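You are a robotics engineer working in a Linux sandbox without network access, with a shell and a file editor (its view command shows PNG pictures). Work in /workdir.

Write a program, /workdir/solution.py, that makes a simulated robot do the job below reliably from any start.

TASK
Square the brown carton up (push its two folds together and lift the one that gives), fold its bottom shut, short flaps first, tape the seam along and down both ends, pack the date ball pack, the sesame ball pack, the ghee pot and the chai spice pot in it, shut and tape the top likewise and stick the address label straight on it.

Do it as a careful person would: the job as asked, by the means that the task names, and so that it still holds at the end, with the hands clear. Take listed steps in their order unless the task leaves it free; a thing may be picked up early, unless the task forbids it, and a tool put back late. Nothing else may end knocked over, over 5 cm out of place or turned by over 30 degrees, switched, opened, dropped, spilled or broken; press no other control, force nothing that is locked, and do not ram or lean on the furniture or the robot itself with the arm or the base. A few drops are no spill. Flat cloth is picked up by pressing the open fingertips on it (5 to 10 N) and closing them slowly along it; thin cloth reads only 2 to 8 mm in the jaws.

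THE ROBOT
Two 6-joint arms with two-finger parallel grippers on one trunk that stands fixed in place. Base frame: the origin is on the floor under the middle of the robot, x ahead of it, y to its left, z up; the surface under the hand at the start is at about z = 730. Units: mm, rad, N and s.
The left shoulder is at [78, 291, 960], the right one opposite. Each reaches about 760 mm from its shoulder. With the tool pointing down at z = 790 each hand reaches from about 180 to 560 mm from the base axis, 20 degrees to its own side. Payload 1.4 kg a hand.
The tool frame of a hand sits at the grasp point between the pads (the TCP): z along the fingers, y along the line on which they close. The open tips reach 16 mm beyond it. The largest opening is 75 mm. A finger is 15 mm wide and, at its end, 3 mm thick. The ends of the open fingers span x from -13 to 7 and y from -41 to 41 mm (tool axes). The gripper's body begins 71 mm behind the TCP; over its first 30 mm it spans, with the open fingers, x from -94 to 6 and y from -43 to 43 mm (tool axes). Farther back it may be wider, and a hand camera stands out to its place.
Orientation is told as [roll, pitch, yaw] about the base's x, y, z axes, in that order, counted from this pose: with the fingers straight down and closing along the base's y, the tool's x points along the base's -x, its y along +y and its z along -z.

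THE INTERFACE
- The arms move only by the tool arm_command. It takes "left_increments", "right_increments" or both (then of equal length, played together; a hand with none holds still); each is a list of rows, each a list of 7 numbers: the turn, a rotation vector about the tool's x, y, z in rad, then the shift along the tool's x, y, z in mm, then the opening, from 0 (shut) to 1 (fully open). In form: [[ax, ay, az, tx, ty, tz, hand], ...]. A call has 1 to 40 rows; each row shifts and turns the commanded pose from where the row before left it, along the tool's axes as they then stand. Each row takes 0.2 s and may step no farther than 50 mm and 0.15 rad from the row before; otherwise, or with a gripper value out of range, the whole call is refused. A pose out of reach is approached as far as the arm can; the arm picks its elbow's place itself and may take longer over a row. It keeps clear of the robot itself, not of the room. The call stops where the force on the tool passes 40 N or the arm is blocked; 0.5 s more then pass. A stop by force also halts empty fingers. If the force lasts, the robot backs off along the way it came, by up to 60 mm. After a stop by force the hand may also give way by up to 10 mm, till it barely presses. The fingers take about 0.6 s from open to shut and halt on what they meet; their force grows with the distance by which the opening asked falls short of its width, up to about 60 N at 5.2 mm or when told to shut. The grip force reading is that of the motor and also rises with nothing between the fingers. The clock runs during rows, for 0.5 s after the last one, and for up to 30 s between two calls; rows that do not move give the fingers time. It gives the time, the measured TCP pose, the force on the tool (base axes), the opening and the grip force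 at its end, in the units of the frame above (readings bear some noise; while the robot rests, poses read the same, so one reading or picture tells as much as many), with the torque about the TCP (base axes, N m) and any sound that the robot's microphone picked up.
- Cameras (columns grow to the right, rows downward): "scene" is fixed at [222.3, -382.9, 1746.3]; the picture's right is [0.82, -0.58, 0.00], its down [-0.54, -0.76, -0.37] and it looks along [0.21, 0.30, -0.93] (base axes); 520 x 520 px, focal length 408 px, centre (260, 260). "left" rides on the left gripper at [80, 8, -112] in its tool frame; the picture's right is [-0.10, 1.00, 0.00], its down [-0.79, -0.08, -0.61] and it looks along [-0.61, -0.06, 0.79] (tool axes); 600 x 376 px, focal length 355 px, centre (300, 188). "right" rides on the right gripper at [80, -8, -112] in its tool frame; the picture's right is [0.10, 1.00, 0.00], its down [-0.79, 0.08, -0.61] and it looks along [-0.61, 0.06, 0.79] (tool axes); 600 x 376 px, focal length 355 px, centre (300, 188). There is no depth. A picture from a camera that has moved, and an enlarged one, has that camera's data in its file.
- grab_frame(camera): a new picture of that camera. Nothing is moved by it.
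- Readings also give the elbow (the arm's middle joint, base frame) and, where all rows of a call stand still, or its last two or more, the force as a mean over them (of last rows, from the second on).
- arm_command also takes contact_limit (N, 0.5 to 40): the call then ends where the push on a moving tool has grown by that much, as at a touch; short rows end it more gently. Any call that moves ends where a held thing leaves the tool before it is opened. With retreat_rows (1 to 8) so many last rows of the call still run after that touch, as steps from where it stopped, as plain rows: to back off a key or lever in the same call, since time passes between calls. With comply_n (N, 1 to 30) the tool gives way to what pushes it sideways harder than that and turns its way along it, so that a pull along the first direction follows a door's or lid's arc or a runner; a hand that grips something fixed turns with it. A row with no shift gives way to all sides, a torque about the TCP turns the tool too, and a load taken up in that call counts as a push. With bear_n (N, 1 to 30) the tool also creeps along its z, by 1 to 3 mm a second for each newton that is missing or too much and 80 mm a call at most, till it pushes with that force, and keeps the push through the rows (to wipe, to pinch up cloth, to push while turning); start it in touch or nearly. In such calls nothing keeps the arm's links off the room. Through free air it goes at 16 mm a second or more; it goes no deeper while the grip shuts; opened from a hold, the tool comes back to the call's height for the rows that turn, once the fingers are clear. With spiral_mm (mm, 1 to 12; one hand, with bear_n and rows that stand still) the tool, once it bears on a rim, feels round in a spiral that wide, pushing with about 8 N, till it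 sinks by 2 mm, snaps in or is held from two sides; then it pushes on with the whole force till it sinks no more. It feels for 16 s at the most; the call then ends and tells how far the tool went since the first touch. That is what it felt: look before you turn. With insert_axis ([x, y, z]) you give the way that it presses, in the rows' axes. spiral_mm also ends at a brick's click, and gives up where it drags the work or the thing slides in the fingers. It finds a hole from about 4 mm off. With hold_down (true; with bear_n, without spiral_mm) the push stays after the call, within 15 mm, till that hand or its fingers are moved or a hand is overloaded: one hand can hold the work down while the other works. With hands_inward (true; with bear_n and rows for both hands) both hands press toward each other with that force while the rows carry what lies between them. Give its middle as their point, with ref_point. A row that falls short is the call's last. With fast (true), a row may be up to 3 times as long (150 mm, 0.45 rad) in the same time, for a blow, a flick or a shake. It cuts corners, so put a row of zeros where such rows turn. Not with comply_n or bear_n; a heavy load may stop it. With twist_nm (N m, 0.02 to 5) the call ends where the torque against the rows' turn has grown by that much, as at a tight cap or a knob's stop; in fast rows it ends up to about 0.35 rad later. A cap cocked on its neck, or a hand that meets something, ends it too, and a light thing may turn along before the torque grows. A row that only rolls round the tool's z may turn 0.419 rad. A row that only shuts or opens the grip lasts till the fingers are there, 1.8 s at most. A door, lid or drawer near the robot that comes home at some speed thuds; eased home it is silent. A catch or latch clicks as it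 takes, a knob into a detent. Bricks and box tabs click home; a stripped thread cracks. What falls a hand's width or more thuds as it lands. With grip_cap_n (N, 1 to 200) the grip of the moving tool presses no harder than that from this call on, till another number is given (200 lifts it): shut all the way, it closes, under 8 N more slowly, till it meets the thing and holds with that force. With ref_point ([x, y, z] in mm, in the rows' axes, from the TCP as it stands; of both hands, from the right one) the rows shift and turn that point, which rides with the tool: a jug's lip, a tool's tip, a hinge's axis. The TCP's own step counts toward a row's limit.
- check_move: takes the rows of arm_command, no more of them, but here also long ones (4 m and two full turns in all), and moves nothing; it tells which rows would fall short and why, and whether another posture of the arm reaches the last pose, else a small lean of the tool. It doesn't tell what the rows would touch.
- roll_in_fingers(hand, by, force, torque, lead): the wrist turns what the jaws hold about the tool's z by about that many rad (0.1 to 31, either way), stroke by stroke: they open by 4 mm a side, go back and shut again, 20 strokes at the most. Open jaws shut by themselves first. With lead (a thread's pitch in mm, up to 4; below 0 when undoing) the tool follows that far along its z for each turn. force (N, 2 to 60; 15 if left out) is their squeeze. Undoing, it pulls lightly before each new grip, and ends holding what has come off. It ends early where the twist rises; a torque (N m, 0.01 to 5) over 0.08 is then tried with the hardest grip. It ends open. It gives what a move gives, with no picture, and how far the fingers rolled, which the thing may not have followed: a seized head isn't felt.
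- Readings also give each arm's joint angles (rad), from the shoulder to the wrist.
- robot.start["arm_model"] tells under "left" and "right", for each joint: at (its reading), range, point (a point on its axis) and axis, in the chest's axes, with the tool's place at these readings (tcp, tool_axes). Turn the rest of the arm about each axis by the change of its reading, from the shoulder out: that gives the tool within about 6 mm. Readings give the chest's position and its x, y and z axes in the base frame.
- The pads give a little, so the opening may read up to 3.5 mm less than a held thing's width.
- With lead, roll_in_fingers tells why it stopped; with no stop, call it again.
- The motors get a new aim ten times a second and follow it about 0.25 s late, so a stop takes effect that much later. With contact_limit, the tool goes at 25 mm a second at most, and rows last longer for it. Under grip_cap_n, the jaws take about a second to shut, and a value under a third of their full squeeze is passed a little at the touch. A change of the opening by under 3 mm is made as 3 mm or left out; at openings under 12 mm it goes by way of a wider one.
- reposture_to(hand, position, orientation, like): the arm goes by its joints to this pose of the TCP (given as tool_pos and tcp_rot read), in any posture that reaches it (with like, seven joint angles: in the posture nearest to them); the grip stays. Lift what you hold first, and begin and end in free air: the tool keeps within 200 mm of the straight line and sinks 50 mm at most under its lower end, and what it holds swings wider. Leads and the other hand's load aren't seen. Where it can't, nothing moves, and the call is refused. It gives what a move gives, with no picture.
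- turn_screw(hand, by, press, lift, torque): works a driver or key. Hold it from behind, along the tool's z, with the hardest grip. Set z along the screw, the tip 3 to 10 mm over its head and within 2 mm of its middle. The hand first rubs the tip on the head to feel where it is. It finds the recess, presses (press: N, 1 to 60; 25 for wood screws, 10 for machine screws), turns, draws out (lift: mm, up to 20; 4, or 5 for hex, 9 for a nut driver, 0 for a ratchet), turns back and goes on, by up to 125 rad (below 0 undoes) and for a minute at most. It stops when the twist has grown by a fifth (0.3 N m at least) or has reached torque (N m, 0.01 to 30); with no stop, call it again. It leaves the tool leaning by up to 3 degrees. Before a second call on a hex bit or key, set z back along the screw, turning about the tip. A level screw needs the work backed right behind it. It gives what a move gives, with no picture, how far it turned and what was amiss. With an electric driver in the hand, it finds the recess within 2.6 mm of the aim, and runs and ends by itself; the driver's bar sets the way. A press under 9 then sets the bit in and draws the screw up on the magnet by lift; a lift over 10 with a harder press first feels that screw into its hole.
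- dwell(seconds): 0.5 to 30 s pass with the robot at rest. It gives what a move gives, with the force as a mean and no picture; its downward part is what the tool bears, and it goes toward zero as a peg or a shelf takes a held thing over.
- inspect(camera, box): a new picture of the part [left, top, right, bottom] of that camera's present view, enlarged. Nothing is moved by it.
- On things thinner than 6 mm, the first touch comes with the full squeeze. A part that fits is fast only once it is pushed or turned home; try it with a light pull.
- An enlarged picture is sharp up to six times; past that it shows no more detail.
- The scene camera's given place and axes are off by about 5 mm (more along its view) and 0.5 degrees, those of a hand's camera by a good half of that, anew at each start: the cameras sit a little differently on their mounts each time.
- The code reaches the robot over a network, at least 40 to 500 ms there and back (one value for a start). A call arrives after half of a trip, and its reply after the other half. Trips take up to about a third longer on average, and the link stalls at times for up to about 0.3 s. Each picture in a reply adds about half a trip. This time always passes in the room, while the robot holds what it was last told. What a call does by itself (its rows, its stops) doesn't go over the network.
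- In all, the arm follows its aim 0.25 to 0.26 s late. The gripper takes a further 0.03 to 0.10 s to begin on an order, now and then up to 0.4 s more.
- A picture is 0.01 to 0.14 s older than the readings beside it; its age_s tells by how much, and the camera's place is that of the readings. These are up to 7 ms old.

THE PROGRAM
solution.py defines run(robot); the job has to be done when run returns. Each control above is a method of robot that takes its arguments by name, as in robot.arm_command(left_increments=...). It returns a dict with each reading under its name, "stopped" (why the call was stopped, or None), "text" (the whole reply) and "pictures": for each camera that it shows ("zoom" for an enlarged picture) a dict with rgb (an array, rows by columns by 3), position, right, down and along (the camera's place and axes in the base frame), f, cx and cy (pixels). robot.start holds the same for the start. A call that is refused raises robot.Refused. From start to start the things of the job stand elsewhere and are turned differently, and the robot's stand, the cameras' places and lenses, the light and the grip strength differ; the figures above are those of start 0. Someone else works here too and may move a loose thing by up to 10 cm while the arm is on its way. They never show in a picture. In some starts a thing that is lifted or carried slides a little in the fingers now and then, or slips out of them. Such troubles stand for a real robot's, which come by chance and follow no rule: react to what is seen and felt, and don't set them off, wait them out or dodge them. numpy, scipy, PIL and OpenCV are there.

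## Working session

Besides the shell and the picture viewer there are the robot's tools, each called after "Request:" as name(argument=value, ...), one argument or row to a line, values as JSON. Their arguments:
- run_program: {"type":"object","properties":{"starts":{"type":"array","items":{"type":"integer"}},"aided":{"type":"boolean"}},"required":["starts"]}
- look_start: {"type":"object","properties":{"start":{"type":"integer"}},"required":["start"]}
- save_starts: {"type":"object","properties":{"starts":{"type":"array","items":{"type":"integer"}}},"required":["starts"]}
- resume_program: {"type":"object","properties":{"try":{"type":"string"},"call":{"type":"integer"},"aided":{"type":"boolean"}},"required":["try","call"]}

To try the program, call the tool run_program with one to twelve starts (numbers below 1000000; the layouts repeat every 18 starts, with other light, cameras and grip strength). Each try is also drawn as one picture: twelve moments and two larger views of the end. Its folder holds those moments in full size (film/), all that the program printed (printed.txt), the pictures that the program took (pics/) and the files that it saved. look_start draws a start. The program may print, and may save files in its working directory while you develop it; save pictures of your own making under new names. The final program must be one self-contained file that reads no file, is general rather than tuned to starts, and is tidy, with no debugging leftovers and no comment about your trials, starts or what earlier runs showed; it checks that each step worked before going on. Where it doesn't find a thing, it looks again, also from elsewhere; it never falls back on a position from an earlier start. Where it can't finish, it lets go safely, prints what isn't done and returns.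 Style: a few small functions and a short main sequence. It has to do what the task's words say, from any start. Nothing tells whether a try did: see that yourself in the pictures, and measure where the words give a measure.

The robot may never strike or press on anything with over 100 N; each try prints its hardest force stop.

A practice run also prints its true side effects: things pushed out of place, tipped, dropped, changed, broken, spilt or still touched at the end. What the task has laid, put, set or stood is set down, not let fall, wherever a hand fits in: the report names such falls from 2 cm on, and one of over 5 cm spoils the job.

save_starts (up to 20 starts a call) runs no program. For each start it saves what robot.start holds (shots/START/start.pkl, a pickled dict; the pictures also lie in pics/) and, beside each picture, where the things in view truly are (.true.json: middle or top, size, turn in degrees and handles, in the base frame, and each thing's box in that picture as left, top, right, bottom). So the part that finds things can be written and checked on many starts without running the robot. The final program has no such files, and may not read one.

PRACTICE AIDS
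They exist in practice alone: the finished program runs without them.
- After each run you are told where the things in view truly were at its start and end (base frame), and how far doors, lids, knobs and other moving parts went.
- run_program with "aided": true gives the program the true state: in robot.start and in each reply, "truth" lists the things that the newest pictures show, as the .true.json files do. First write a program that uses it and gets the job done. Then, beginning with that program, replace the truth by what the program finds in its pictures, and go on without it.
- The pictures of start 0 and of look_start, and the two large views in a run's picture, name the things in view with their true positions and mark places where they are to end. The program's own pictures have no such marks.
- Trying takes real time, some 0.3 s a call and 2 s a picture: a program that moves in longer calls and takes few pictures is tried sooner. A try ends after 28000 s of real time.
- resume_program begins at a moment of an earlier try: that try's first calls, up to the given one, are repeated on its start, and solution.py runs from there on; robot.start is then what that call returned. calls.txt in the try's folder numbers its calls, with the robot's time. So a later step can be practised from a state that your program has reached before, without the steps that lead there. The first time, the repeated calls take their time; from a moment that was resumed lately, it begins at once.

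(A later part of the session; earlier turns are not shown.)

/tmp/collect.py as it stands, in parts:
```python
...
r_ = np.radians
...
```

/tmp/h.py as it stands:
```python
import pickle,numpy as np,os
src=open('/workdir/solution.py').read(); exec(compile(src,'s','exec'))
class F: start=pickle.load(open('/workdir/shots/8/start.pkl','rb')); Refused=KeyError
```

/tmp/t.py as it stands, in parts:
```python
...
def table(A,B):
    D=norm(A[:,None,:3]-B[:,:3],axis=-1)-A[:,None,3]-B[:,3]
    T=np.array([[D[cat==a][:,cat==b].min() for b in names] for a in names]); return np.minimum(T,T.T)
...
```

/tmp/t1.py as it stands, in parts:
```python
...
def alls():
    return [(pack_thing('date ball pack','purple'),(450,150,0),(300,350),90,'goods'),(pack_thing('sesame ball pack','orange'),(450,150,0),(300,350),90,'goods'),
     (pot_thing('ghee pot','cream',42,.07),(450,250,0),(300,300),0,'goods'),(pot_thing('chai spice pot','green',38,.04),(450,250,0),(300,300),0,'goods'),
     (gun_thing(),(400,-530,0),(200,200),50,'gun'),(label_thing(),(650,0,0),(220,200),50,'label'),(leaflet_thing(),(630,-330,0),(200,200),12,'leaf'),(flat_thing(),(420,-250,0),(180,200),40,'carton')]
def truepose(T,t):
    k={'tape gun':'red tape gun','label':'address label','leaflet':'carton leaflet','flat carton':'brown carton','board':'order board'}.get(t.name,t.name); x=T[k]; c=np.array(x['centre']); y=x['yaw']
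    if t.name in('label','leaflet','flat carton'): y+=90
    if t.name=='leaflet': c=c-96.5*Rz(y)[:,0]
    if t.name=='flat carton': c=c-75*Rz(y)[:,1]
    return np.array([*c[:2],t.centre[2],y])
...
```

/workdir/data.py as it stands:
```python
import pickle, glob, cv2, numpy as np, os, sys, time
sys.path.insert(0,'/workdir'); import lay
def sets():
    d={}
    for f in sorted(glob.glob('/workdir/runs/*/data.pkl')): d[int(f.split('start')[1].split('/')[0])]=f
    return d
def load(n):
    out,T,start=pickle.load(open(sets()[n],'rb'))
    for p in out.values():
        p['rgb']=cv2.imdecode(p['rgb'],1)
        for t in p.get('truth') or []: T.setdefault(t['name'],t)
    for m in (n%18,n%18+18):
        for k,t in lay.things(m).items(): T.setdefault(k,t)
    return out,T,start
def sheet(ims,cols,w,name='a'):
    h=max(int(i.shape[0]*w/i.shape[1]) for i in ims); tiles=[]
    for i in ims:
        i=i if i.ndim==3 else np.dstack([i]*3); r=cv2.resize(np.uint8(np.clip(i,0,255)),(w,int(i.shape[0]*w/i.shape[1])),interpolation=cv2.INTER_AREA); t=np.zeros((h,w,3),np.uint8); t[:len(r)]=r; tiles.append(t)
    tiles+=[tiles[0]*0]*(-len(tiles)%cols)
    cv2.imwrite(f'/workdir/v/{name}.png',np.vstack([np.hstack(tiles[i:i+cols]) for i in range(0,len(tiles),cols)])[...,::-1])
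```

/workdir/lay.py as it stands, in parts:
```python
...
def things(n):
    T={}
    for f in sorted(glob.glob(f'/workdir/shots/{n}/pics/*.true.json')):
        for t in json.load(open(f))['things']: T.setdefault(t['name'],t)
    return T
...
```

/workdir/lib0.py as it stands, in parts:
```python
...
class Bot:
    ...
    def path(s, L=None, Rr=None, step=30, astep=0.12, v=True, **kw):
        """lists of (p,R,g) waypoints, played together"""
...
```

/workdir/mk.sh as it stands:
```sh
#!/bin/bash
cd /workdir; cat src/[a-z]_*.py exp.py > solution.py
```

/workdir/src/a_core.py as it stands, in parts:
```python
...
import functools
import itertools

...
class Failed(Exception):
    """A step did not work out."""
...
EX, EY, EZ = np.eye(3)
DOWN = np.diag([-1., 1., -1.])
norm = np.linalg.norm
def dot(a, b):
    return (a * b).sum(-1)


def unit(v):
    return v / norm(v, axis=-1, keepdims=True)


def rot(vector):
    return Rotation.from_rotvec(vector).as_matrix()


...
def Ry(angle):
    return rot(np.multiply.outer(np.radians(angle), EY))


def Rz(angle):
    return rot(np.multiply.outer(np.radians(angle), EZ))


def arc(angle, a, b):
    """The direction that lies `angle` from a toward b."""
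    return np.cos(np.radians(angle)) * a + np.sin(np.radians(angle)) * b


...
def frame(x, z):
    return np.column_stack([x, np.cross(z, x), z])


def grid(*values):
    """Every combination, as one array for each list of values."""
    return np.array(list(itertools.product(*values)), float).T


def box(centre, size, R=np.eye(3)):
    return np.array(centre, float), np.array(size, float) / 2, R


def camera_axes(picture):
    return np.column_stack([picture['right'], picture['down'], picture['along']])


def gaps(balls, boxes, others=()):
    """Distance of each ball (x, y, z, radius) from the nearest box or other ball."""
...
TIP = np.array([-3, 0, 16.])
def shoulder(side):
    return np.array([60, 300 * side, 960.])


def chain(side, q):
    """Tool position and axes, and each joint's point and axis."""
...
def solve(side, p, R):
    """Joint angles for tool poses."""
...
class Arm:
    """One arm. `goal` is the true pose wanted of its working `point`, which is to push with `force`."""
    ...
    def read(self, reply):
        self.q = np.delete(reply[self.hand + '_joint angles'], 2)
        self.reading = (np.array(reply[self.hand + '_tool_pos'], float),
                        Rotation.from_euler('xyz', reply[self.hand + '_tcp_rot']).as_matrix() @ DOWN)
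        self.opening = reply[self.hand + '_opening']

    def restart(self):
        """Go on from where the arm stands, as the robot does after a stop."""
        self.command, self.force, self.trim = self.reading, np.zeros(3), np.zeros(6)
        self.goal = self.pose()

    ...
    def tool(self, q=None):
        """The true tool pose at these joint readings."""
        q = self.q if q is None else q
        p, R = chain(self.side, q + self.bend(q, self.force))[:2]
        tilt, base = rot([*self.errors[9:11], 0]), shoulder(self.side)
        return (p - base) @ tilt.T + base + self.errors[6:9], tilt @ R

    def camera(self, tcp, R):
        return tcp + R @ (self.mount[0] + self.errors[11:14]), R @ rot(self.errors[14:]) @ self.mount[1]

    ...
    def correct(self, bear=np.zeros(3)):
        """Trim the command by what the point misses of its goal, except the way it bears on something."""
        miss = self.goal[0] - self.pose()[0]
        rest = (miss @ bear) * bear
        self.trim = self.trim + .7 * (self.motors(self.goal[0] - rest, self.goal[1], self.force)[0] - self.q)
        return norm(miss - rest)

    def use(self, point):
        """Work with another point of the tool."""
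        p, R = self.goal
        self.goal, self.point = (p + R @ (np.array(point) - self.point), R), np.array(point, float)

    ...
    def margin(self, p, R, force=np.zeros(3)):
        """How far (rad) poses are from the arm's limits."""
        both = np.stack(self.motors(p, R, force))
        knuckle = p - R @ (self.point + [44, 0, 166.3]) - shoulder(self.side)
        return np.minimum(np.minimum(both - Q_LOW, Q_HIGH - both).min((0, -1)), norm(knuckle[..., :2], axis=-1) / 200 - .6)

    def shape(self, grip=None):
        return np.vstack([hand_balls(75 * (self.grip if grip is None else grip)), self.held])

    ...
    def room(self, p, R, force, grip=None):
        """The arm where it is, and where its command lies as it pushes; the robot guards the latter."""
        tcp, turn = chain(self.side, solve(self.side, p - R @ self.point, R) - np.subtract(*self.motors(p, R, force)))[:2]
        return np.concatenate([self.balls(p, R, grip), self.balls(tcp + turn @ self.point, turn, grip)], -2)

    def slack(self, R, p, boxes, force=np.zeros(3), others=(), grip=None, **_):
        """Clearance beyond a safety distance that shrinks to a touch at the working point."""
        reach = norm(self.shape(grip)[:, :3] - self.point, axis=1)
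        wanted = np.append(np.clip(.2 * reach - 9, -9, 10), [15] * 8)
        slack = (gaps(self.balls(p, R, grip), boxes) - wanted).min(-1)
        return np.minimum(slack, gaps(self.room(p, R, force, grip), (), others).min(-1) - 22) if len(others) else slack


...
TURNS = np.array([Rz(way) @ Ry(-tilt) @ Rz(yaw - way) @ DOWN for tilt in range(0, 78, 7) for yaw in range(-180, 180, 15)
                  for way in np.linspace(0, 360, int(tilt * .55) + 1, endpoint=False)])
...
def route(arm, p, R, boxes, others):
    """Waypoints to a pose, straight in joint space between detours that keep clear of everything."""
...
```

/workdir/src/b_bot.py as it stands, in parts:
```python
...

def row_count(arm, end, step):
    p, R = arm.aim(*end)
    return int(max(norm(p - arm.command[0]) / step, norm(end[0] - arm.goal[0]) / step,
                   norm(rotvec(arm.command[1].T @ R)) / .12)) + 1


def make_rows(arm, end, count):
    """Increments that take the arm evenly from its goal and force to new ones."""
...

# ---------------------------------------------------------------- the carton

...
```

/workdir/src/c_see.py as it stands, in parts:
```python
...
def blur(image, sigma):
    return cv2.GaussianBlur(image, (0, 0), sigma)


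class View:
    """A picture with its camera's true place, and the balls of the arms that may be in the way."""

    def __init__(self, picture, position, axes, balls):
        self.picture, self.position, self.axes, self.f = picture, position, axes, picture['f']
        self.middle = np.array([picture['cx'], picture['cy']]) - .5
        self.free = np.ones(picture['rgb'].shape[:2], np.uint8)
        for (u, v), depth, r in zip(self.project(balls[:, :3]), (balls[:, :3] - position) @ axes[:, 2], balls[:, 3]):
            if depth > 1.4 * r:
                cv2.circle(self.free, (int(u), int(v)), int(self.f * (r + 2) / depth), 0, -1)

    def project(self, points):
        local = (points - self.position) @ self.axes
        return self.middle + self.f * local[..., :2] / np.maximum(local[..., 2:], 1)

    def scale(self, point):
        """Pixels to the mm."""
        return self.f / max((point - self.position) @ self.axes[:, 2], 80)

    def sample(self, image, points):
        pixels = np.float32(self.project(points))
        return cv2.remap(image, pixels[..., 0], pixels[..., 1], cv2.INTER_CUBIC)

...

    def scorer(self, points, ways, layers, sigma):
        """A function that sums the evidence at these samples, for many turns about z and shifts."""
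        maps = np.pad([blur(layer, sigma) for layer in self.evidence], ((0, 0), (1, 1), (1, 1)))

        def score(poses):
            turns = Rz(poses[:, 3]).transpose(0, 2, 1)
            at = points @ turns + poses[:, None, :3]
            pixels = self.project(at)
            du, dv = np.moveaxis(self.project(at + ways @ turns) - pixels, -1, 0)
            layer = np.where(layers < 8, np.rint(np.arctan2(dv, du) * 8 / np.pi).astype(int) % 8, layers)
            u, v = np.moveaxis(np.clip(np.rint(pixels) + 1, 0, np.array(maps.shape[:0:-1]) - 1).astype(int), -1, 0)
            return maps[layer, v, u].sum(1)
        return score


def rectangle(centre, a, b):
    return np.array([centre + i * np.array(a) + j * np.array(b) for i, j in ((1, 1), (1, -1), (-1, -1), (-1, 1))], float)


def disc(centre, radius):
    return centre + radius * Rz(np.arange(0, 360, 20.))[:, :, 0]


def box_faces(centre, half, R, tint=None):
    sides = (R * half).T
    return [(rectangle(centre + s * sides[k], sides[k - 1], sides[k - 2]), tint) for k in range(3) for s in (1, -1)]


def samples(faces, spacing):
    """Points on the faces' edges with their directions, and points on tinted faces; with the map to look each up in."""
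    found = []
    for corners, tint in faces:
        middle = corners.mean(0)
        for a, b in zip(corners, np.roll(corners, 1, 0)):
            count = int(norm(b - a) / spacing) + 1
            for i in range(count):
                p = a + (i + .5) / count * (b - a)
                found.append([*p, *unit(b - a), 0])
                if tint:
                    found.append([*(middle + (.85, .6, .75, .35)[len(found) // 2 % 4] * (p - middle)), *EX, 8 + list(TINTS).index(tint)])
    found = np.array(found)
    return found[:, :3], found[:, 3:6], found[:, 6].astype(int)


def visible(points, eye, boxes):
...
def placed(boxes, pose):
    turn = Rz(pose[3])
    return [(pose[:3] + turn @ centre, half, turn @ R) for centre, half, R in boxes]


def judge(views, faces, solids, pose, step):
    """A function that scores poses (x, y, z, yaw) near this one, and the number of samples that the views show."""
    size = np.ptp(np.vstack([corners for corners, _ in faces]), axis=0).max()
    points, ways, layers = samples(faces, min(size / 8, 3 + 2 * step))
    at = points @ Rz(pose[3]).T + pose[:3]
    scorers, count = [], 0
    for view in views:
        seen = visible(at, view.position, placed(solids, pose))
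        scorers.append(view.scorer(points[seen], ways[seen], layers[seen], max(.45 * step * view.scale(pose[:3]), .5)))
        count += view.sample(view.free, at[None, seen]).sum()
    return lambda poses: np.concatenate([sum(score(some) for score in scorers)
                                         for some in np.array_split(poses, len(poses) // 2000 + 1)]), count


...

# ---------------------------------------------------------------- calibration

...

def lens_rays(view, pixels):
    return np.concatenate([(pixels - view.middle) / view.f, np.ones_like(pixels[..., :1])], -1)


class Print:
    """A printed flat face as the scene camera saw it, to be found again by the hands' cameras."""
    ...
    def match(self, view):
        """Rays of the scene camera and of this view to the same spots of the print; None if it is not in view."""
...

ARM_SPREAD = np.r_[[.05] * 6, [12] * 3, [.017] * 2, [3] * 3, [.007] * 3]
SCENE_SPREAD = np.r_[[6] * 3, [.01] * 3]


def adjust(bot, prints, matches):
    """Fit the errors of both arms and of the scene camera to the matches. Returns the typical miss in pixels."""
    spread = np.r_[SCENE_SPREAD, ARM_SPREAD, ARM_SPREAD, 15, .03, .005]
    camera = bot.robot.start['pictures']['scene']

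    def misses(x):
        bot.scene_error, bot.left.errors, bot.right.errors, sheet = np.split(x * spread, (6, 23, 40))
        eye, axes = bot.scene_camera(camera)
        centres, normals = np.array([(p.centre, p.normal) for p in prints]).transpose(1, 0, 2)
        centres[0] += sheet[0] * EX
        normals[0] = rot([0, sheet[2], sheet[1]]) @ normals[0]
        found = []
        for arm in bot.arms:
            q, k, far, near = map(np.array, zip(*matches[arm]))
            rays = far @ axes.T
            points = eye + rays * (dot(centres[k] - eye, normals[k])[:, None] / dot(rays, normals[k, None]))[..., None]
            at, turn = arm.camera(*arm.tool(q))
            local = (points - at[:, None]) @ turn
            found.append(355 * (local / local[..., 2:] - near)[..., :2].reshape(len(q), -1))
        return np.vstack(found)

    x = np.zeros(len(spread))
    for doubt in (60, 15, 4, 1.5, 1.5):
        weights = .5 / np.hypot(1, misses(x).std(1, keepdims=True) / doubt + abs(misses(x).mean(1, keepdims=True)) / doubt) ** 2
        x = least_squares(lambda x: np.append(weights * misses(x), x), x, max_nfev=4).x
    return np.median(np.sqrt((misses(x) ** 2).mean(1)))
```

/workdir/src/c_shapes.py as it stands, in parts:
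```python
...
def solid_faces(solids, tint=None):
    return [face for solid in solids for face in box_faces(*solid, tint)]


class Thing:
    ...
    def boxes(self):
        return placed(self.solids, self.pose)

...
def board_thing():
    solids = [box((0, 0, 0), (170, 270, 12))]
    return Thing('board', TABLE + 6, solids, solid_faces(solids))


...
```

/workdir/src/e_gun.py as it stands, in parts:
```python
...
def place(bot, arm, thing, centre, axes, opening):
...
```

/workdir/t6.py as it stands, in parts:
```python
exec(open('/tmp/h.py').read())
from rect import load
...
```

```bash
cd /workdir && cat > /tmp/t7.py <<'E'
exec(open('/tmp/t1.py').read())
det={**pickle.load(open('v/det0.pkl','rb')),**pickle.load(open('v/det1.pkl','rb'))}; LAY={}
for n in range(18):
    T={**lay.things(n+18),**lay.things(n)}
    for m in sets():
        if m%18==n: T=load(m)[1]
    L={}
    for t in [a[0] for a in alls()]+[board_thing()]:
        try: L[t.name]=truepose(T,t)
        except KeyError:
            if t.name=='board': print('no board',n); d=L['date ball pack']; L['board']=np.array([*(d[:2]+Rz(d[3])[:2,:2]@[0,-100]),736,d[3]]); continue
            c=[det[m][t.name] for m in (n,n+18) if det[m][t.name][1]>.3]; L[t.name]=np.mean([p for p,s in c],0)
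    LAY[n]=L
    f=L['flat carton']; G=Rz(f[3]); A=f[:3]*[1,1,0]+185*G[:,1]+734*EZ; C=A-370*G[:,1]
    ob={}
    for t in [a[0] for a in alls()]+[board_thing()]: t.pose=L[t.name]; ob[t.name]=t.boxes()
    ob['label']+=[box(L['label'][:3],(114,76,2),Rz(L['label'][3]))]
    x,s=grid(np.linspace(-125,125,26),np.linspace(0,153,16))
    lean=lambda a:np.c_[A+x[:,None]*G[:,0]+s[:,None]*arc(a,-G[:,1],EZ),0*x+2]
    g=lambda b,names:round(float(min(gaps(b,ob[k]).min() for k in names)))
    goods=[k for k in ob if 'pack' in k or 'pot' in k]
    print(n,'flat',f[[0,1,3]].round(),'gun',L['tape gun'][[0,1,3]].round(),'leaf',L['leaflet'][[0,1]].round(),'lab',L['label'][[0,1,3]].round(),'board',L['board'][[0,1,3]].round(),'lean goods',g(lean(135),goods),'feeder',g(lean(135),['label']),'A',g(np.r_[A,0][None],goods+['board']),'C',g(np.r_[C,0][None],['tape gun']))
pickle.dump(LAY,open('v/lay.pkl','wb'))
E
OMP_NUM_THREADS=1 python3 /tmp/t7.py; cp /tmp/t1.py tools1.py
```

```text
0 flat [ 406. -188.   -1.] gun [ 428. -613.    8.] leaf [ 634. -348.] lab [694. -15.  18.] board [461. 201. -75.] lean goods 43 feeder 101 A 99 C 183
1 flat [ 324. -310.   -2.] gun [ 326. -613.   10.] leaf [ 518. -377.] lab [587. -53.  -3.] board [ 327.  119. -148.] lean goods 41 feeder 69 A 85 C 60
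2 flat [ 380. -220.    0.] gun [ 390. -555.    0.] leaf [ 614. -330.] lab [594. -20.   0.] board [320. 205. 176.] lean goods 47 feeder 33 A 100 C 92
3 flat [ 334. -290.  -22.] gun [ 366. -558.  -18.] leaf [ 574. -384.] lab [545. -45. -12.] board [ 297.  128. -167.] lean goods 23 feeder -5 A 129 C 68
4 flat [ 452. -209.   23.] gun [ 466. -481.   12.] leaf [ 670. -315.] lab [636. -29.   0.] board [409. 178.  68.] lean goods 12 feeder 104 A 127 C 29
5 flat [ 465. -242.   -5.] gun [ 479. -567.    0.] leaf [ 659. -336.] lab [744. -23.   2.] board [ 576.  200. -115.] lean goods 85 feeder 71 A 188 C 84
no board 6
6 flat [ 356. -242.    9.] gun [ 370. -524.    5.] leaf [ 561. -325.] lab [635. -10.  20.] board [434. 131. -12.] lean goods 10 feeder 126 A 73 C 40
7 flat [ 365. -181.  -21.] gun [ 430. -497.  -10.] leaf [ 611. -265.] lab [632.  49. -14.] board [352. 222. 161.] lean goods 13 feeder 5 A 86 C 126
8 flat [ 379. -161.  -14.] gun [ 395. -492.    0.] leaf [ 614. -280.] lab [612.  22.  24.] board [ 376.  231. -153.] lean goods 8 feeder 6 A 76 C 104
9 flat [ 430. -315.   15.] gun [ 415. -580.   -3.] leaf [ 642. -324.] lab [679. -27.   0.] board [427. 134. 102.] lean goods 94 feeder 131 A 171 C 31
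10 flat [ 430. -170.    0.] gun [ 440. -505.    0.] leaf [ 663. -282.] lab [644.  30.   0.] board [ 513.  251. -105.] lean goods 74 feeder 33 A 164 C 92
11 flat [ 386. -209.  -16.] gun [ 406. -494.    9.] leaf [ 605. -335.] lab [587. -12.  21.] board [345. 136.  71.] lean goods 6 feeder -12 A 44 C 70
12 flat [ 494. -207.   -7.] gun [ 515. -535.   -6.] leaf [ 709. -266.] lab [716.  37.  12.] board [515. 214. -17.] lean goods 51 feeder 7 A 92 C 91
13 flat [ 475. -227.   26.] gun [ 444. -512.   -2.] leaf [ 663. -345.] lab [648. -33.  -7.] board [464. 185. -15.] lean goods 25 feeder 108 A 121 C 68
14 flat [ 521. -166.   13.] gun [ 527. -464.   -5.] leaf [ 727. -288.] lab [694.  30.  11.] board [495. 225. -16.] lean goods 20 feeder 53 A 72 C 63
15 flat [ 485. -190.    1.] gun [ 508. -442.   -8.] leaf [ 715. -277.] lab [718.  19.  15.] board [465. 211.  41.] lean goods 27 feeder 49 A 59 C 16
16 flat [ 375. -352.  -14.] gun [ 432. -669.   -1.] leaf [ 633. -433.] lab [634. -97. -11.] board [443.  57.  22.] lean goods 35 feeder 11 A 72 C 119
17 flat [ 487. -278.    5.] gun [ 443. -630.   16.] leaf [ 646. -383.] lab [663. -50. -12.] board [419.  96.  39.] lean goods 10 feeder 20 A 45 C 89
```

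```bash
cd /workdir && mkdir -p old && cp -r src old/src1
python3 - <<'E'
s=open('/workdir/src/c_see.py').read()
a=s.index('# ---------------------------------------------------------------- calibration')
see,cal=s[:a].rstrip()+'\n',s[a:]
see=see.replace('''    """A picture with its camera's true place, and the balls of the arms that may be in the way."""

    def __init__(self, picture, position, axes, balls):
        self.picture, self.position, self.axes, self.f = picture, position, axes, picture['f']
        self.middle = np.array([picture['cx'], picture['cy']]) - .5
        self.free = np.ones(picture['rgb'].shape[:2], np.uint8)
''','''    """A picture with its camera's true place. What the arms' balls and these boxes cover is left out."""

    def __init__(self, picture, position, axes, balls=np.zeros((0, 4)), boxes=()):
        self.picture, self.position, self.axes, self.f = picture, position, axes, picture['f']
        self.middle = np.array([picture['cx'], picture['cy']]) - .5
        self.free, self.blurred = np.ones(picture['rgb'].shape[:2], np.uint8), {}
        for corners, _ in solid_faces(boxes):
            cv2.fillConvexPoly(self.free, np.int32(self.project(corners)), 0)
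''')
a=see.index('    def scorer'); b=see.index('def rectangle')
see=see[:a]+'''    def evidence_at(self, points, ways, layers, sigma):
        """The evidence for edges that run these ways through the points, or for a tint (layers from 8 on)."""
        if sigma not in self.blurred:
            self.blurred[sigma] = np.pad([blur(layer, sigma) for layer in self.evidence], ((0, 0), (1, 1), (1, 1)))
        maps, pixels = self.blurred[sigma], self.project(points)
        du, dv = np.moveaxis(self.project(points + ways) - pixels, -1, 0)
        layers = np.where(layers < 8, np.rint(np.arctan2(dv, du) * 8 / np.pi).astype(int) % 8, layers)
        u, v = np.moveaxis(np.clip(np.rint(pixels) + 1, 0, np.array(maps.shape[:0:-1]) - 1).astype(int), -1, 0)
        return maps[layers, v, u]


'''+see[b:]
a=see.index('def box_faces'); b=see.index('def samples')
see=see[:a]+'''def solid_faces(boxes, tint=None):
    sides = [(centre, (R * half).T) for centre, half, R in boxes]
    return [(rectangle(centre + s * side[k], side[k - 1], side[k - 2]), tint) for centre, side in sides for k in range(3) for s in (1, -1)]


'''+see[b:]
a=see.index('def judge')
see=see[:a]+'''class Judge:
    """Scores poses (x, y, z, yaw) of a shape, by those of its samples that the views show at a pose nearby."""

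    def __init__(self, views, faces, solids, pose, step):
        size = np.ptp(np.vstack([corners for corners, _ in faces]), axis=0).max()
        points, ways, layers = samples(faces, min(size / 5, 3 + 2.5 * step))
        at, self.parts = points @ Rz(pose[3]).T + pose[:3], []
        for view in views:
            seen = visible(at, view.position, placed(solids, pose))
            sigma = 2 ** np.rint(np.log2(max(.45 * step * view.scale(pose[:3]), .5)))
            self.parts.append((view, points[seen], ways[seen], layers[seen], sigma))

    def evidence(self, poses):
        turns = Rz(poses[:, 3]).transpose(0, 2, 1)
        return np.hstack([view.evidence_at(points @ turns + poses[:, None, :3], ways @ turns, layers, sigma)
                          for view, points, ways, layers, sigma in self.parts])

    def scores(self, poses):
        return np.concatenate([self.evidence(some).sum(1) for some in np.array_split(poses, len(poses) // 1500 + 1)])

    def sureness(self, pose):
        """Over 1 where both the edges and the tints are found well enough."""
        found, layers = self.evidence(pose[None])[0], np.concatenate([part[3] for part in self.parts])
        shown = np.concatenate([view.sample(view.free, points[None] @ Rz(pose[3]).T + pose[:3])[0] for view, points, *_ in self.parts])
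        return min(found[kind].sum() / max(shown[kind].sum(), .45 * kind.sum() / len(self.parts)) / enough
                   for kind, enough in ((layers < 8, .12), (layers >= 8, .2)) if kind.any())


def fit(views, thing, reach, turn):
    """A thing's best pose within reach (x and y) and turn of where it is thought to be, and how sure that is."""
    radius = max(norm(corners[:, :2], axis=1).max() for corners, _ in thing.faces)
    stride = np.array([1, 1, 0, min(57 / radius, turn)])
    step = first = 4 if np.max(reach) < 30 else 8 if np.max(reach) < 200 else 12
    spans = np.ceil([*np.broadcast_to(reach, 2), 0, turn] / np.maximum(stride * step, 1e-9))
    best, moves = thing.pose[None], grid(*(np.arange(-n, n + 1) for n in spans)).T
    while step > .4:
        judge = Judge(views, thing.faces, thing.solids, best[0], step)
        for _ in range(1 if step == first else 3):
            poses = np.unique((best[:, None] + moves * stride * step).reshape(-1, 4).round(2), axis=0)
            best = poses[np.argsort(-judge.scores(poses))[:int(8 * min(step, 5) ** 2)]]
        moves, step = grid((-1, 0, 1), (-1, 0, 1), (0,), (-1, 0, 1)).T, step / 2
    return best[0], judge.sureness(best[0])
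'''
open('/workdir/src/b_see.py','w').write(see)
a=cal.index('def lens_rays'); b=cal.index('ARM_SPREAD')
open('/tmp/print_part.py','w').write(cal[a:b])
E
rm src/c_see.py src/c_shapes.py src/b_bot.py src/d_job.py src/e_gun.py src/f_pack.py src/g_label.py
cat > src/c_things.py <<'E'


# ---------------------------------------------------------------- the things

TABLE = 730
WALLS = (112, 76.5)          # from the carton's middle to its end walls and to its long walls
HINGES = (48, 52)            # and to the creases of its short and its long flaps
FLAP = 74
SHORT, LONG = 0, 1
HALF_HEIGHT = 54             # of the shut carton


class Thing:
    """A loose thing: the boxes that it fills and the faces that it is known by, in its own frame."""

    def __init__(self, name, z, solids, faces, turn=30, mass=0, heavy=(0, 0, 0)):
        self.name, self.solids, self.faces, self.turn = name, solids, faces, turn
        self.pose, self.mass, self.heavy = np.array([500, -130, z, 0.]), mass, np.array(heavy, float)

    @property
    def centre(self):
        return self.pose[:3]

    @property
    def axes(self):
        return Rz(self.pose[3])

    @property
    def size(self):
        return 2 * self.solids[0][1]

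    def boxes(self):
        return placed(self.solids, self.pose)

    def corners(self):
        return np.vstack([corners for corners, _ in self.faces]) @ Rz(self.pose[3]).T + self.centre

    def balls(self):
        found = []
        for centre, half, _ in self.solids:
            r = min(*half, 18)
            found += [(*(centre + p), r + 2) for p in grid(*(np.linspace(r - h, h - r, int((h - r) / 15 + 1.9)) for h in half)).T]
        return np.array(found)


class Carton(Thing):
    """The squared carton. Its axes run along it, across it and toward the end that is being shut."""

    def __init__(self, pose, stance):
        self.name, self.turn, self.pose, self.stance = 'carton', 30, np.array(pose, float), stance
        self.angles = {(end, kind, side): 0. for end in (1, -1) for kind in (SHORT, LONG) for side in (1, -1)}

    @property
    def axes(self):
        return Rz(self.pose[3]) @ self.stance

    @property
    def solids(self):
        return self.plates()

    @property
    def faces(self):
        return [plate_face(plate) for plate in self.solids]

    def at(self, *local):
        return self.centre + self.axes @ np.array(local, float)

    def flap(self, kind, side, angle, end=1, axes=None):
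        """From the middle to a flap's crease, the way the flap points, and its outward normal."""
        axes = self.axes if axes is None else axes
        out, up = side * axes[:, kind], end * axes[:, 2]
        return WALLS[kind] * out + HINGES[kind] * up, arc(angle, up, -out), arc(angle, out, up)

    def plate(self, end, kind, side, angle):
        crease, along, normal = self.flap(kind, side, angle, end, self.stance)
        return box(crease + FLAP / 2 * along, (FLAP, (146, 218)[kind], 4), frame(along, normal))

    def plates(self, angles=()):
        walls = [box(side * WALLS[kind] * self.stance[:, kind], (2 * HINGES[kind], 2 * WALLS[1 - kind], 4),
                     frame(self.stance[:, 2], self.stance[:, kind])) for kind in (SHORT, LONG) for side in (1, -1)]
        return walls + [self.plate(*flap, angle) for flap, angle in {**self.angles, **dict(angles)}.items()]

    def boxes(self, angles=()):
        return placed(self.plates(angles), self.pose)


def plate_face(plate):
    centre, half, R = plate
    return rectangle(centre, half[0] * R[:, 0], half[1] * R[:, 1]), None


def flat_carton():
    """Its x runs toward the top flaps, its y toward the fold that stays on the table."""
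    faces = [(rectangle(0 * EZ, 125 * EX, 182.5 * EY), None), (rectangle(0 * EZ, 50 * EX, 186 * EY), None)]
    slots = [(rectangle((87.5 * side, 35, 0), 37 * EX, 3 * EY), None) for side in (1, -1)]
    return Thing('carton', TABLE + 10, [box((0, 0, -5), (249, 372, 10))], faces + 2 * slots, 40)


def ball_pack(name, tint):
    solids = [box((0, 0, 0), (135, 42, 38))]
    return Thing(name, TABLE + 31, solids, solid_faces(solids, tint) + [(rectangle(19 * EZ, 64.5 * EX, 18.5 * EY), None)], 90, .09)


def pot(name, tint, height, mass):
    return Thing(name, TABLE + 12 + height / 2, [box((0, 0, 0), (50, 50, height))], [(disc(height / 2 * EZ, 24), tint)], 0, mass)


def tape_gun():
    """Its x runs from the handle to the roller, its y toward the roll."""
    solids = [box((-90, -16.5, 2), (126, 21, 33)), box((35, 8, 0), (100, 100, 50)), box((112, -32, 0), (60, 40, 50))]
    discs = [(disc((35.5, 8.5, 24), 55), None), (disc((35.5, 8.5, 24), 38), 'red'), (disc((141.5, -51, 25), 12), None)]
    return Thing('tape gun', TABLE + 29, solids, solid_faces(solids[:1], 'red') + discs, 50, .5, (20, 0, 0))


def address_label():
    """It lies on its feeder, and its end toward -x overhangs."""
    feeder, label = box((30.5, 0, -39), (109, 118, 72)), box((0, 0, -1), (114, 76, 2))
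    return Thing('label', TABLE + 75, [feeder, label], solid_faces([feeder], 'slate') + [(rectangle(0 * EZ, 57 * EX, 38 * EY), 'white')], 45)


def leaflet():
    up, back = Ry(30)[:, 2], Ry(30)[:, 0]
    return Thing('leaflet', TABLE, [box(152 * up + 10 * back, (20, 420, 304), Ry(30))], [(rectangle(152 * up, 210 * EY, 152 * up), 'white')], 15)


def order_board():
    solids = [box((0, 0, 0), (170, 270, 12))]
    return Thing('board', TABLE + 6, solids, solid_faces(solids), 90)
E
cat > src/d_bot.py <<'E'


# ---------------------------------------------------------------- motion

class Bot:
    """Both arms, the cameras, and what is known of the room."""

    def __init__(self, robot):
        self.robot, self.scene, self.scene_error = robot, robot.start['pictures']['scene'], np.zeros(6)
        self.arms = self.left, self.right = Arm('left', robot.start), Arm('right', robot.start)
        self.room = {'table': box((500, 0, TABLE - 100), (900, 2000, 200)), 'stand': box((0, 0, 790), (320, 920, 200)),
                     'wall': box((500, 640, 1000), (1500, 200, 1000))}
        self.things, self.heard = {}, []

    @property
    def carton(self):
        return self.things['carton']

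    def boxes(self, *but):
        return [b for name, b in self.room.items() if name not in but] \
            + [b for name, thing in self.things.items() if name not in but for b in thing.boxes()]

    def other(self, arm):
        other = self.right if arm is self.left else self.left
        return other.room(*other.goal, other.force)

    def move(self, plans, step=25, **options):
        """Play waypoints (p, R, force, grip; what is left out stays) on one or both arms. False if stopped."""
        rows = {arm: [] for arm in plans}
        for ways in zip(*plans.values()):
            ends = [(way.get('p', arm.goal[0]), way.get('R', arm.goal[1]), way.get('force', arm.force) * np.ones(3))
                    for arm, way in zip(plans, ways)]
            count = max(row_count(arm, end, step) for arm, end in zip(plans, ends))
            for arm, way, end in zip(plans, ways, ends):
                arm.grip = way.get('grip', arm.grip)
                rows[arm] += make_rows(arm, end, count)
        for i in range(0, len(rows[arm]), 40):
            reply = self.robot.arm_command(**{arm.hand + '_increments': rows[arm][i:i + 40] for arm in plans}, **options)
            self.heard += re.findall(r'\b(rip|snap|thud)\b', reply['text'])
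            for arm in self.arms:
                arm.read(reply)
            if reply['stopped'] or 'out of reach' in reply['text']:
                for arm in plans:
                    arm.restart()
                return False
        return True

    def go(self, arm, step=25, **way):
        return self.move({arm: [way]}, step)

    def settle(self, *arms, times=2):
        """Work off what the soft joints lag behind their goal."""
        for _ in range(times):
            for arm in arms:
                arm.correct()
            self.move({arm: [{}] for arm in arms})

    def follow(self, plans, within=3.5, step=8):
        """Go through waypoints one at a time, making up for the load."""
        for ways in zip(*plans.values()):
            for _ in range(4):
                moved = self.move({arm: [way] for arm, way in zip(plans, ways)}, step)
                lag = max([arm.correct(way.get('bear', np.zeros(3))) for arm, way in zip(plans, ways)]) if moved else np.inf
                if lag < within:
                    break
            if lag > 20:
                raise Failed('a hand is held up')

    def relax(self, *arms):
        for arm in arms:
            arm.trim = np.zeros(6)
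        self.move({arm: [dict(force=0)] for arm in arms}, 12)

    def travel(self, arm, p, R, grip=None):
        """Go through free air, around everything known."""
        arm.trim, arm.force = np.zeros(6), np.zeros(3)
        arm.grip = arm.grip if grip is None else grip
        for berth in (25, 60, 100):
            if self.move({arm: route(arm, p, R, self.boxes(), self.other(arm) + [0, 0, 0, berth])}, 40):
                return
        raise Failed(f'the {arm.hand} arm is held up')

    def start(self, plans):
        """Bring each arm to the first of its waypoints."""
        for arm, (way, *_) in plans.items():
            self.travel(arm, way['p'], way['R'], way.get('grip'))
        self.settle(*plans)

    def park(self, *arms):
        """Swing outward, clear of the table and of the scene camera's view."""
        for arm in arms or self.arms:
            arm.use(TIP)
            turn = Rz(25 if arm.side > 0 else -112)
            p = shoulder(arm.side) + turn @ [245, 0, 10]
            if norm(p - arm.goal[0]) > 10:
                self.travel(arm, p, turn @ DOWN)

    def scene_camera(self, picture):
        return picture['position'] + self.scene_error[:3], rot(self.scene_error[3:]) @ camera_axes(picture)

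    def balls(self):
        return np.vstack([arm.balls(*arm.pose(), arm.opening / 75) for arm in self.arms])

    def hand_view(self, arm):
        picture = self.robot.grab_frame(camera=arm.hand)['pictures'][arm.hand]
        return View(picture, *arm.camera(*arm.tool()), self.balls())

    def scene_view(self, points, around=0, covered=()):
        """The part of the scene camera's view that holds these points and so many mm around them."""
        whole = View(self.scene, *self.scene_camera(self.scene))
        pixels, size = whole.project(points), len(whole.free)
        side = np.clip(np.ptp(pixels, axis=0).max() + 2 * around * whole.scale(points.mean(0)), size / 6, size)
        corner = np.clip((pixels.min(0) + pixels.max(0) - side) / 2, 0, size - side)
        picture = self.robot.inspect(camera='scene', box=np.int32([*corner, *(corner + side)]).tolist())['pictures']['zoom']
        return View(picture, *self.scene_camera(picture), self.balls(), covered)


E
python3 - <<'E'
s=open('/workdir/old/src1/b_bot.py').read()
a=s.index('def row_count'); b=s.index('# ---------------------------------------------------------------- the carton')
open('/workdir/src/d_bot.py','a').write(s[a:b].rstrip()+'\n')
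head='''

# ---------------------------------------------------------------- looking

def viewpoints(bot, arm, marks, normals, count):
    """Poses as unlike each other as can be, from which the hand's camera sees some of the marks."""
    rng = np.random.default_rng(0)
    p, R = rng.uniform((220, -600, 850), (560, 350, 1060), (24000, 3)), rng.choice(TURNS, 24000)
    at, axes = arm.camera(p - R @ arm.point, R)
    rays = marks - at[:, None]
    x, y, z = np.moveaxis(rays @ axes, -1, 0)
    seen = (abs(x) < .7 * z) & (-.42 * z < y) & (y < abs(x) * .5 - .2 * z) & (z < 620) & (dot(unit(rays), normals) < -.5)
    good = (seen.sum(1) >= 5) & (arm.margin(p, R) > .15)
    good[good] = arm.slack(R[good], p[good], bot.boxes(), others=bot.other(arm) + [0, 0, 0, 25]) > 30
    if not good.any():
        raise Failed(f'the {arm.hand} camera cannot be brought to see')
    p, R, seen = p[good], R[good], seen[good]
    traits = np.column_stack([solve(arm.side, p - R @ arm.point, R) * [2, 2, 2, 1, 1, .6], seen @ marks / seen.sum(1)[:, None] / 300])
    chosen = [seen.sum(1).argmax()]
    while len(chosen) < count:
        chosen.append((cdist(traits, traits[chosen]).min(1) * np.minimum(seen.sum(1), 12) ** .3).argmax())
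    tour = [chosen.pop(0)]
    while chosen:
        tour.append(chosen.pop(cdist(traits[tour[-1:], :6], traits[chosen, :6]).argmin()))
    return zip(p[tour], R[tour])


def glance(bot, thing, arms=(), reach=110, turn=None):
    """Fit a thing to new pictures, with the arms where they are. Returns the views if it is found in them."""
    covered = [b for name in ('leaflet', 'label') if name in bot.things and thing.name != name and thing.name != 'carton'
               for b in bot.things[name].boxes()]
    views = [bot.scene_view(thing.corners(), np.max(reach) + 15, covered)] + [bot.hand_view(arm) for arm in arms]
    pose, sure = fit(views, thing, reach, thing.turn if turn is None else turn)
    if sure > 1:
        thing.pose = pose
        return views


def locate(bot, thing, arms=(), reach=110, turn=None):
    """Find a thing near where it was; else with the arms out of the way; else with a hand's camera, further off."""
    views = glance(bot, thing, arms, reach, turn)
    if not views:
        bot.park()
        views = glance(bot, thing, (), np.maximum(reach, 190), turn)
    if not views:
        arm = bot.left if thing.centre[1] > -100 else bot.right
        marks = thing.centre + np.column_stack([*grid(*[np.linspace(-100, 100, 5)] * 2), np.zeros(25)])
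        for p, R in viewpoints(bot, arm, marks, EZ, 5):
            bot.travel(arm, p, R, 1)
            views = glance(bot, thing, [arm], np.maximum(reach, 190), turn)
            if views:
                break
    if not views:
        raise Failed(f'the {thing.name} is not to be seen')
    return views


def approach(bot, thing, plan):
    """Bring the hands to the start of a plan, made anew whenever the thing turns out to have been moved."""
    for _ in range(4):
        plans, before = plan(), thing.pose
        bot.start(plans)
        locate(bot, thing, plans)
        turn = Rz((thing.pose[3] - before[3] + 90) % 180 - 90)
        if norm(thing.centre - before[:3]) < 12 and turn[0, 0] > .99 and all(norm(arm.goal[0] - ways[0]['p']) < 1 for arm, ways in plans.items()):
            for way in itertools.chain(*plans.values()):
                way['p'], way['R'] = thing.centre + turn @ (way['p'] - before[:3]), turn @ way['R']
            return plans
    raise Failed(f'the {thing.name} does not stay in its place')


def flap_angle(views, carton, kind, side):
    """The angle at which a flap of the end that is being shut is seen."""
    angles, scores = np.arange(-8, 124, 2), []
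    for angle in angles:
        judge = Judge(views, [plate_face(carton.plate(1, kind, side, angle))], carton.plates({(1, kind, side): angle}), carton.pose, 3)
        scores.append(judge.scores(carton.pose[None])[0])
    return angles[np.argmax(scores)]


# ---------------------------------------------------------------- calibration

'''
tail='''ARM_SPREAD = np.r_[[.05] * 6, [12] * 3, [.017] * 2, [3] * 3, [.007] * 3]
SCENE_SPREAD = np.r_[[6] * 3, [.01] * 3]
LEAFLET_SPREAD = 15, .03, .005


def adjust(bot, prints, matches):
    """Fit the errors of both arms and of the scene camera to the matches. Returns the typical miss in pixels."""
    spread = np.r_[SCENE_SPREAD, ARM_SPREAD, ARM_SPREAD, LEAFLET_SPREAD]

    def misses(x):
        bot.scene_error, bot.left.errors, bot.right.errors, sheet = np.split(x * spread, (6, 23, 40))
        eye, axes = bot.scene_camera(bot.scene)
        centres, normals = np.array([(p.centre, p.normal) for p in prints]).transpose(1, 0, 2)
        centres[0] += sheet[0] * EX
        normals[0] = rot([0, sheet[2], sheet[1]]) @ normals[0]
        found = []
        for arm in bot.arms:
            q, k, far, near = map(np.array, zip(*matches[arm]))
            rays = far @ axes.T
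            points = eye + rays * (dot(centres[k] - eye, normals[k])[:, None] / dot(rays, normals[k, None]))[..., None]
            at, turn = arm.camera(*arm.tool(q))
            local = (points - at[:, None]) @ turn
            found.append(355 * (local / local[..., 2:] - near)[..., :2].reshape(len(q), -1))
        return np.sqrt((np.vstack(found) ** 2).mean(1, keepdims=True)), np.vstack(found)

    x = np.zeros(len(spread))
    for doubt in (60, 15, 4, 1.5, 1.5):
        weights = .5 / (1 + (misses(x)[0] / doubt) ** 2)
        x = least_squares(lambda x: np.append(weights * misses(x)[1], x), x, max_nfev=4).x
    return np.median(misses(x)[0])


def calibrate(bot):
    """Show the leaflet, the label and the packs to the hands' cameras, and work out where the hands truly are."""
    tops = [bot.things[name].corners()[-4:] for name in ('leaflet', 'label', *GOODS[:2])]
    prints = [Print(bot.scene_view(corners, 30), corners) for corners in tops]
    marks = [(p.centre + a * (p.corners[0] - p.corners[3]) + b * (p.corners[0] - p.corners[1]), p.normal) for p in prints
             for a in np.linspace(-.36, .36, 5) for b in (np.linspace(-.36, .33, 4) if p is prints[0] else [0])]
    matches = {arm: [] for arm in bot.arms}
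    for arm in bot.arms:
        arm.grip = 0
        for p, R in viewpoints(bot, arm, *map(np.array, zip(*marks)), 14):
            bot.travel(arm, p, R)
            view = bot.hand_view(arm)
            matches[arm] += [(arm.q, k, *rays) for k, rays in enumerate(p.match(view) for p in prints) if rays]
        bot.park(arm)
    if min(map(len, matches.values())) < 6 or adjust(bot, prints, matches) > 2:
        raise Failed('the cameras do not agree')
    for arm in bot.arms:
        arm.goal = arm.pose()


GOODS = 'date ball pack', 'sesame ball pack', 'ghee pot', 'chai spice pot'


def survey(bot):
    """Find everything roughly, calibrate on it, and then find it closely."""
    bot.room.update(low=box((600, 0, 780), (760, 1400, 90)), high=box((760, -330, 870), (400, 560, 280)))
    bot.park()
    for thing in (leaflet(), address_label(), ball_pack(GOODS[0], 'purple'), ball_pack(GOODS[1], 'orange')):
        locate(bot, thing, reach=(300, 500))
        bot.things[thing.name] = thing
    del bot.room['high']
    bot.room['low'] = box((600, 0, 760), (800, 1400, 60))
    calibrate(bot)
    for thing in bot.things.values():
        locate(bot, thing, reach=28, turn=5)
    packs = np.mean([bot.things[name].centre[:2] for name in GOODS[:2]], 0)
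    for thing, near, reach in ((flat_carton(), (420, -230), 190), (tape_gun(), (420, -550), 190), (order_board(), packs, 110),
                               (pot(GOODS[2], 'cream', 42, .07), packs, 230), (pot(GOODS[3], 'green', 38, .04), packs, 230)):
        thing.pose[:2] = near
        locate(bot, thing, reach=reach)
        bot.things[thing.name] = thing
    del bot.room['low']
    bot.gun_home = bot.things['tape gun'].pose
'''
open('/workdir/src/e_look.py','w').write(head+open('/tmp/print_part.py').read()+tail)
E
sed -i 's/^import itertools$/import itertools\nimport re/' src/a_core.py; grep -n "heard" runs/056_start8/printed.txt | head -5; grep -n "stopped\|blocked" runs/03*/printed.txt | head -5
```

```text
17:  !! 679 heard: rip
19:  !! 680 heard: rip
21:  !! 682 heard: rip
26:  !! 690 heard: rip
29:  !! 696 heard: rip
runs/032_start8/printed.txt:5:  !! 59 stopped in row 17 (left hand): the arm was blocked (hand on something outside); the commanded pose is now the measured one
runs/033_start8/printed.txt:1:  !! 42 stopped in row 22 (right hand): the arm was blocked (hand on something outside); the commanded pose is now the measured one
runs/033_start8/printed.txt:3:  !! 46 stopped in row 28 (right hand): the force on the tool passed its limit at 40 N (the readings are from after the stop); the commanded pose is now the measured one
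runs/033_start8/printed.txt:7:  !! 51 stopped in row 1 (right hand): the force on the tool passed its limit at 40 N (the readings are from after the stop); the commanded pose is now the measured one
runs/033_start8/printed.txt:8:  !! 54 stopped in row 19 (right hand): the force on the tool passed its limit at 40 N (the readings are from after the stop); the commanded pose is now the measured one
```

```bash
cd /workdir && cat > exp.py <<'E'
E
./mk.sh; cat > /tmp/t8.py <<'E'
import sys; sys.path.insert(0,'/workdir')
exec(open('/tmp/h.py').read())
from data import *
ims=[]
for n in range(18):
    best=None
    for m in (n,n+18):
        p=pickle.load(open(f'/workdir/shots/{m}/start.pkl','rb'))['pictures']['scene']
        if best is None or p['position'][0]>best['position'][0]: best=p
    v=View(best,best['position'],camera_axes(best)); x,y=np.meshgrid(np.arange(900,100,-3.),np.arange(620,-900,-3.),indexing='ij')
    im=v.sample(best['rgb'],np.dstack([x,y,730+0*x]))*1.3
    for k in (200,300,400): im[(900-k)//3,::6]=(0,255,255)
    cv2.putText(im,str(n),(5,20),0,.6,(0,255,0)); ims.append(im)
sheet(ims,4,400)
E
python3 /tmp/t8.py
```

```text
(no output)
```

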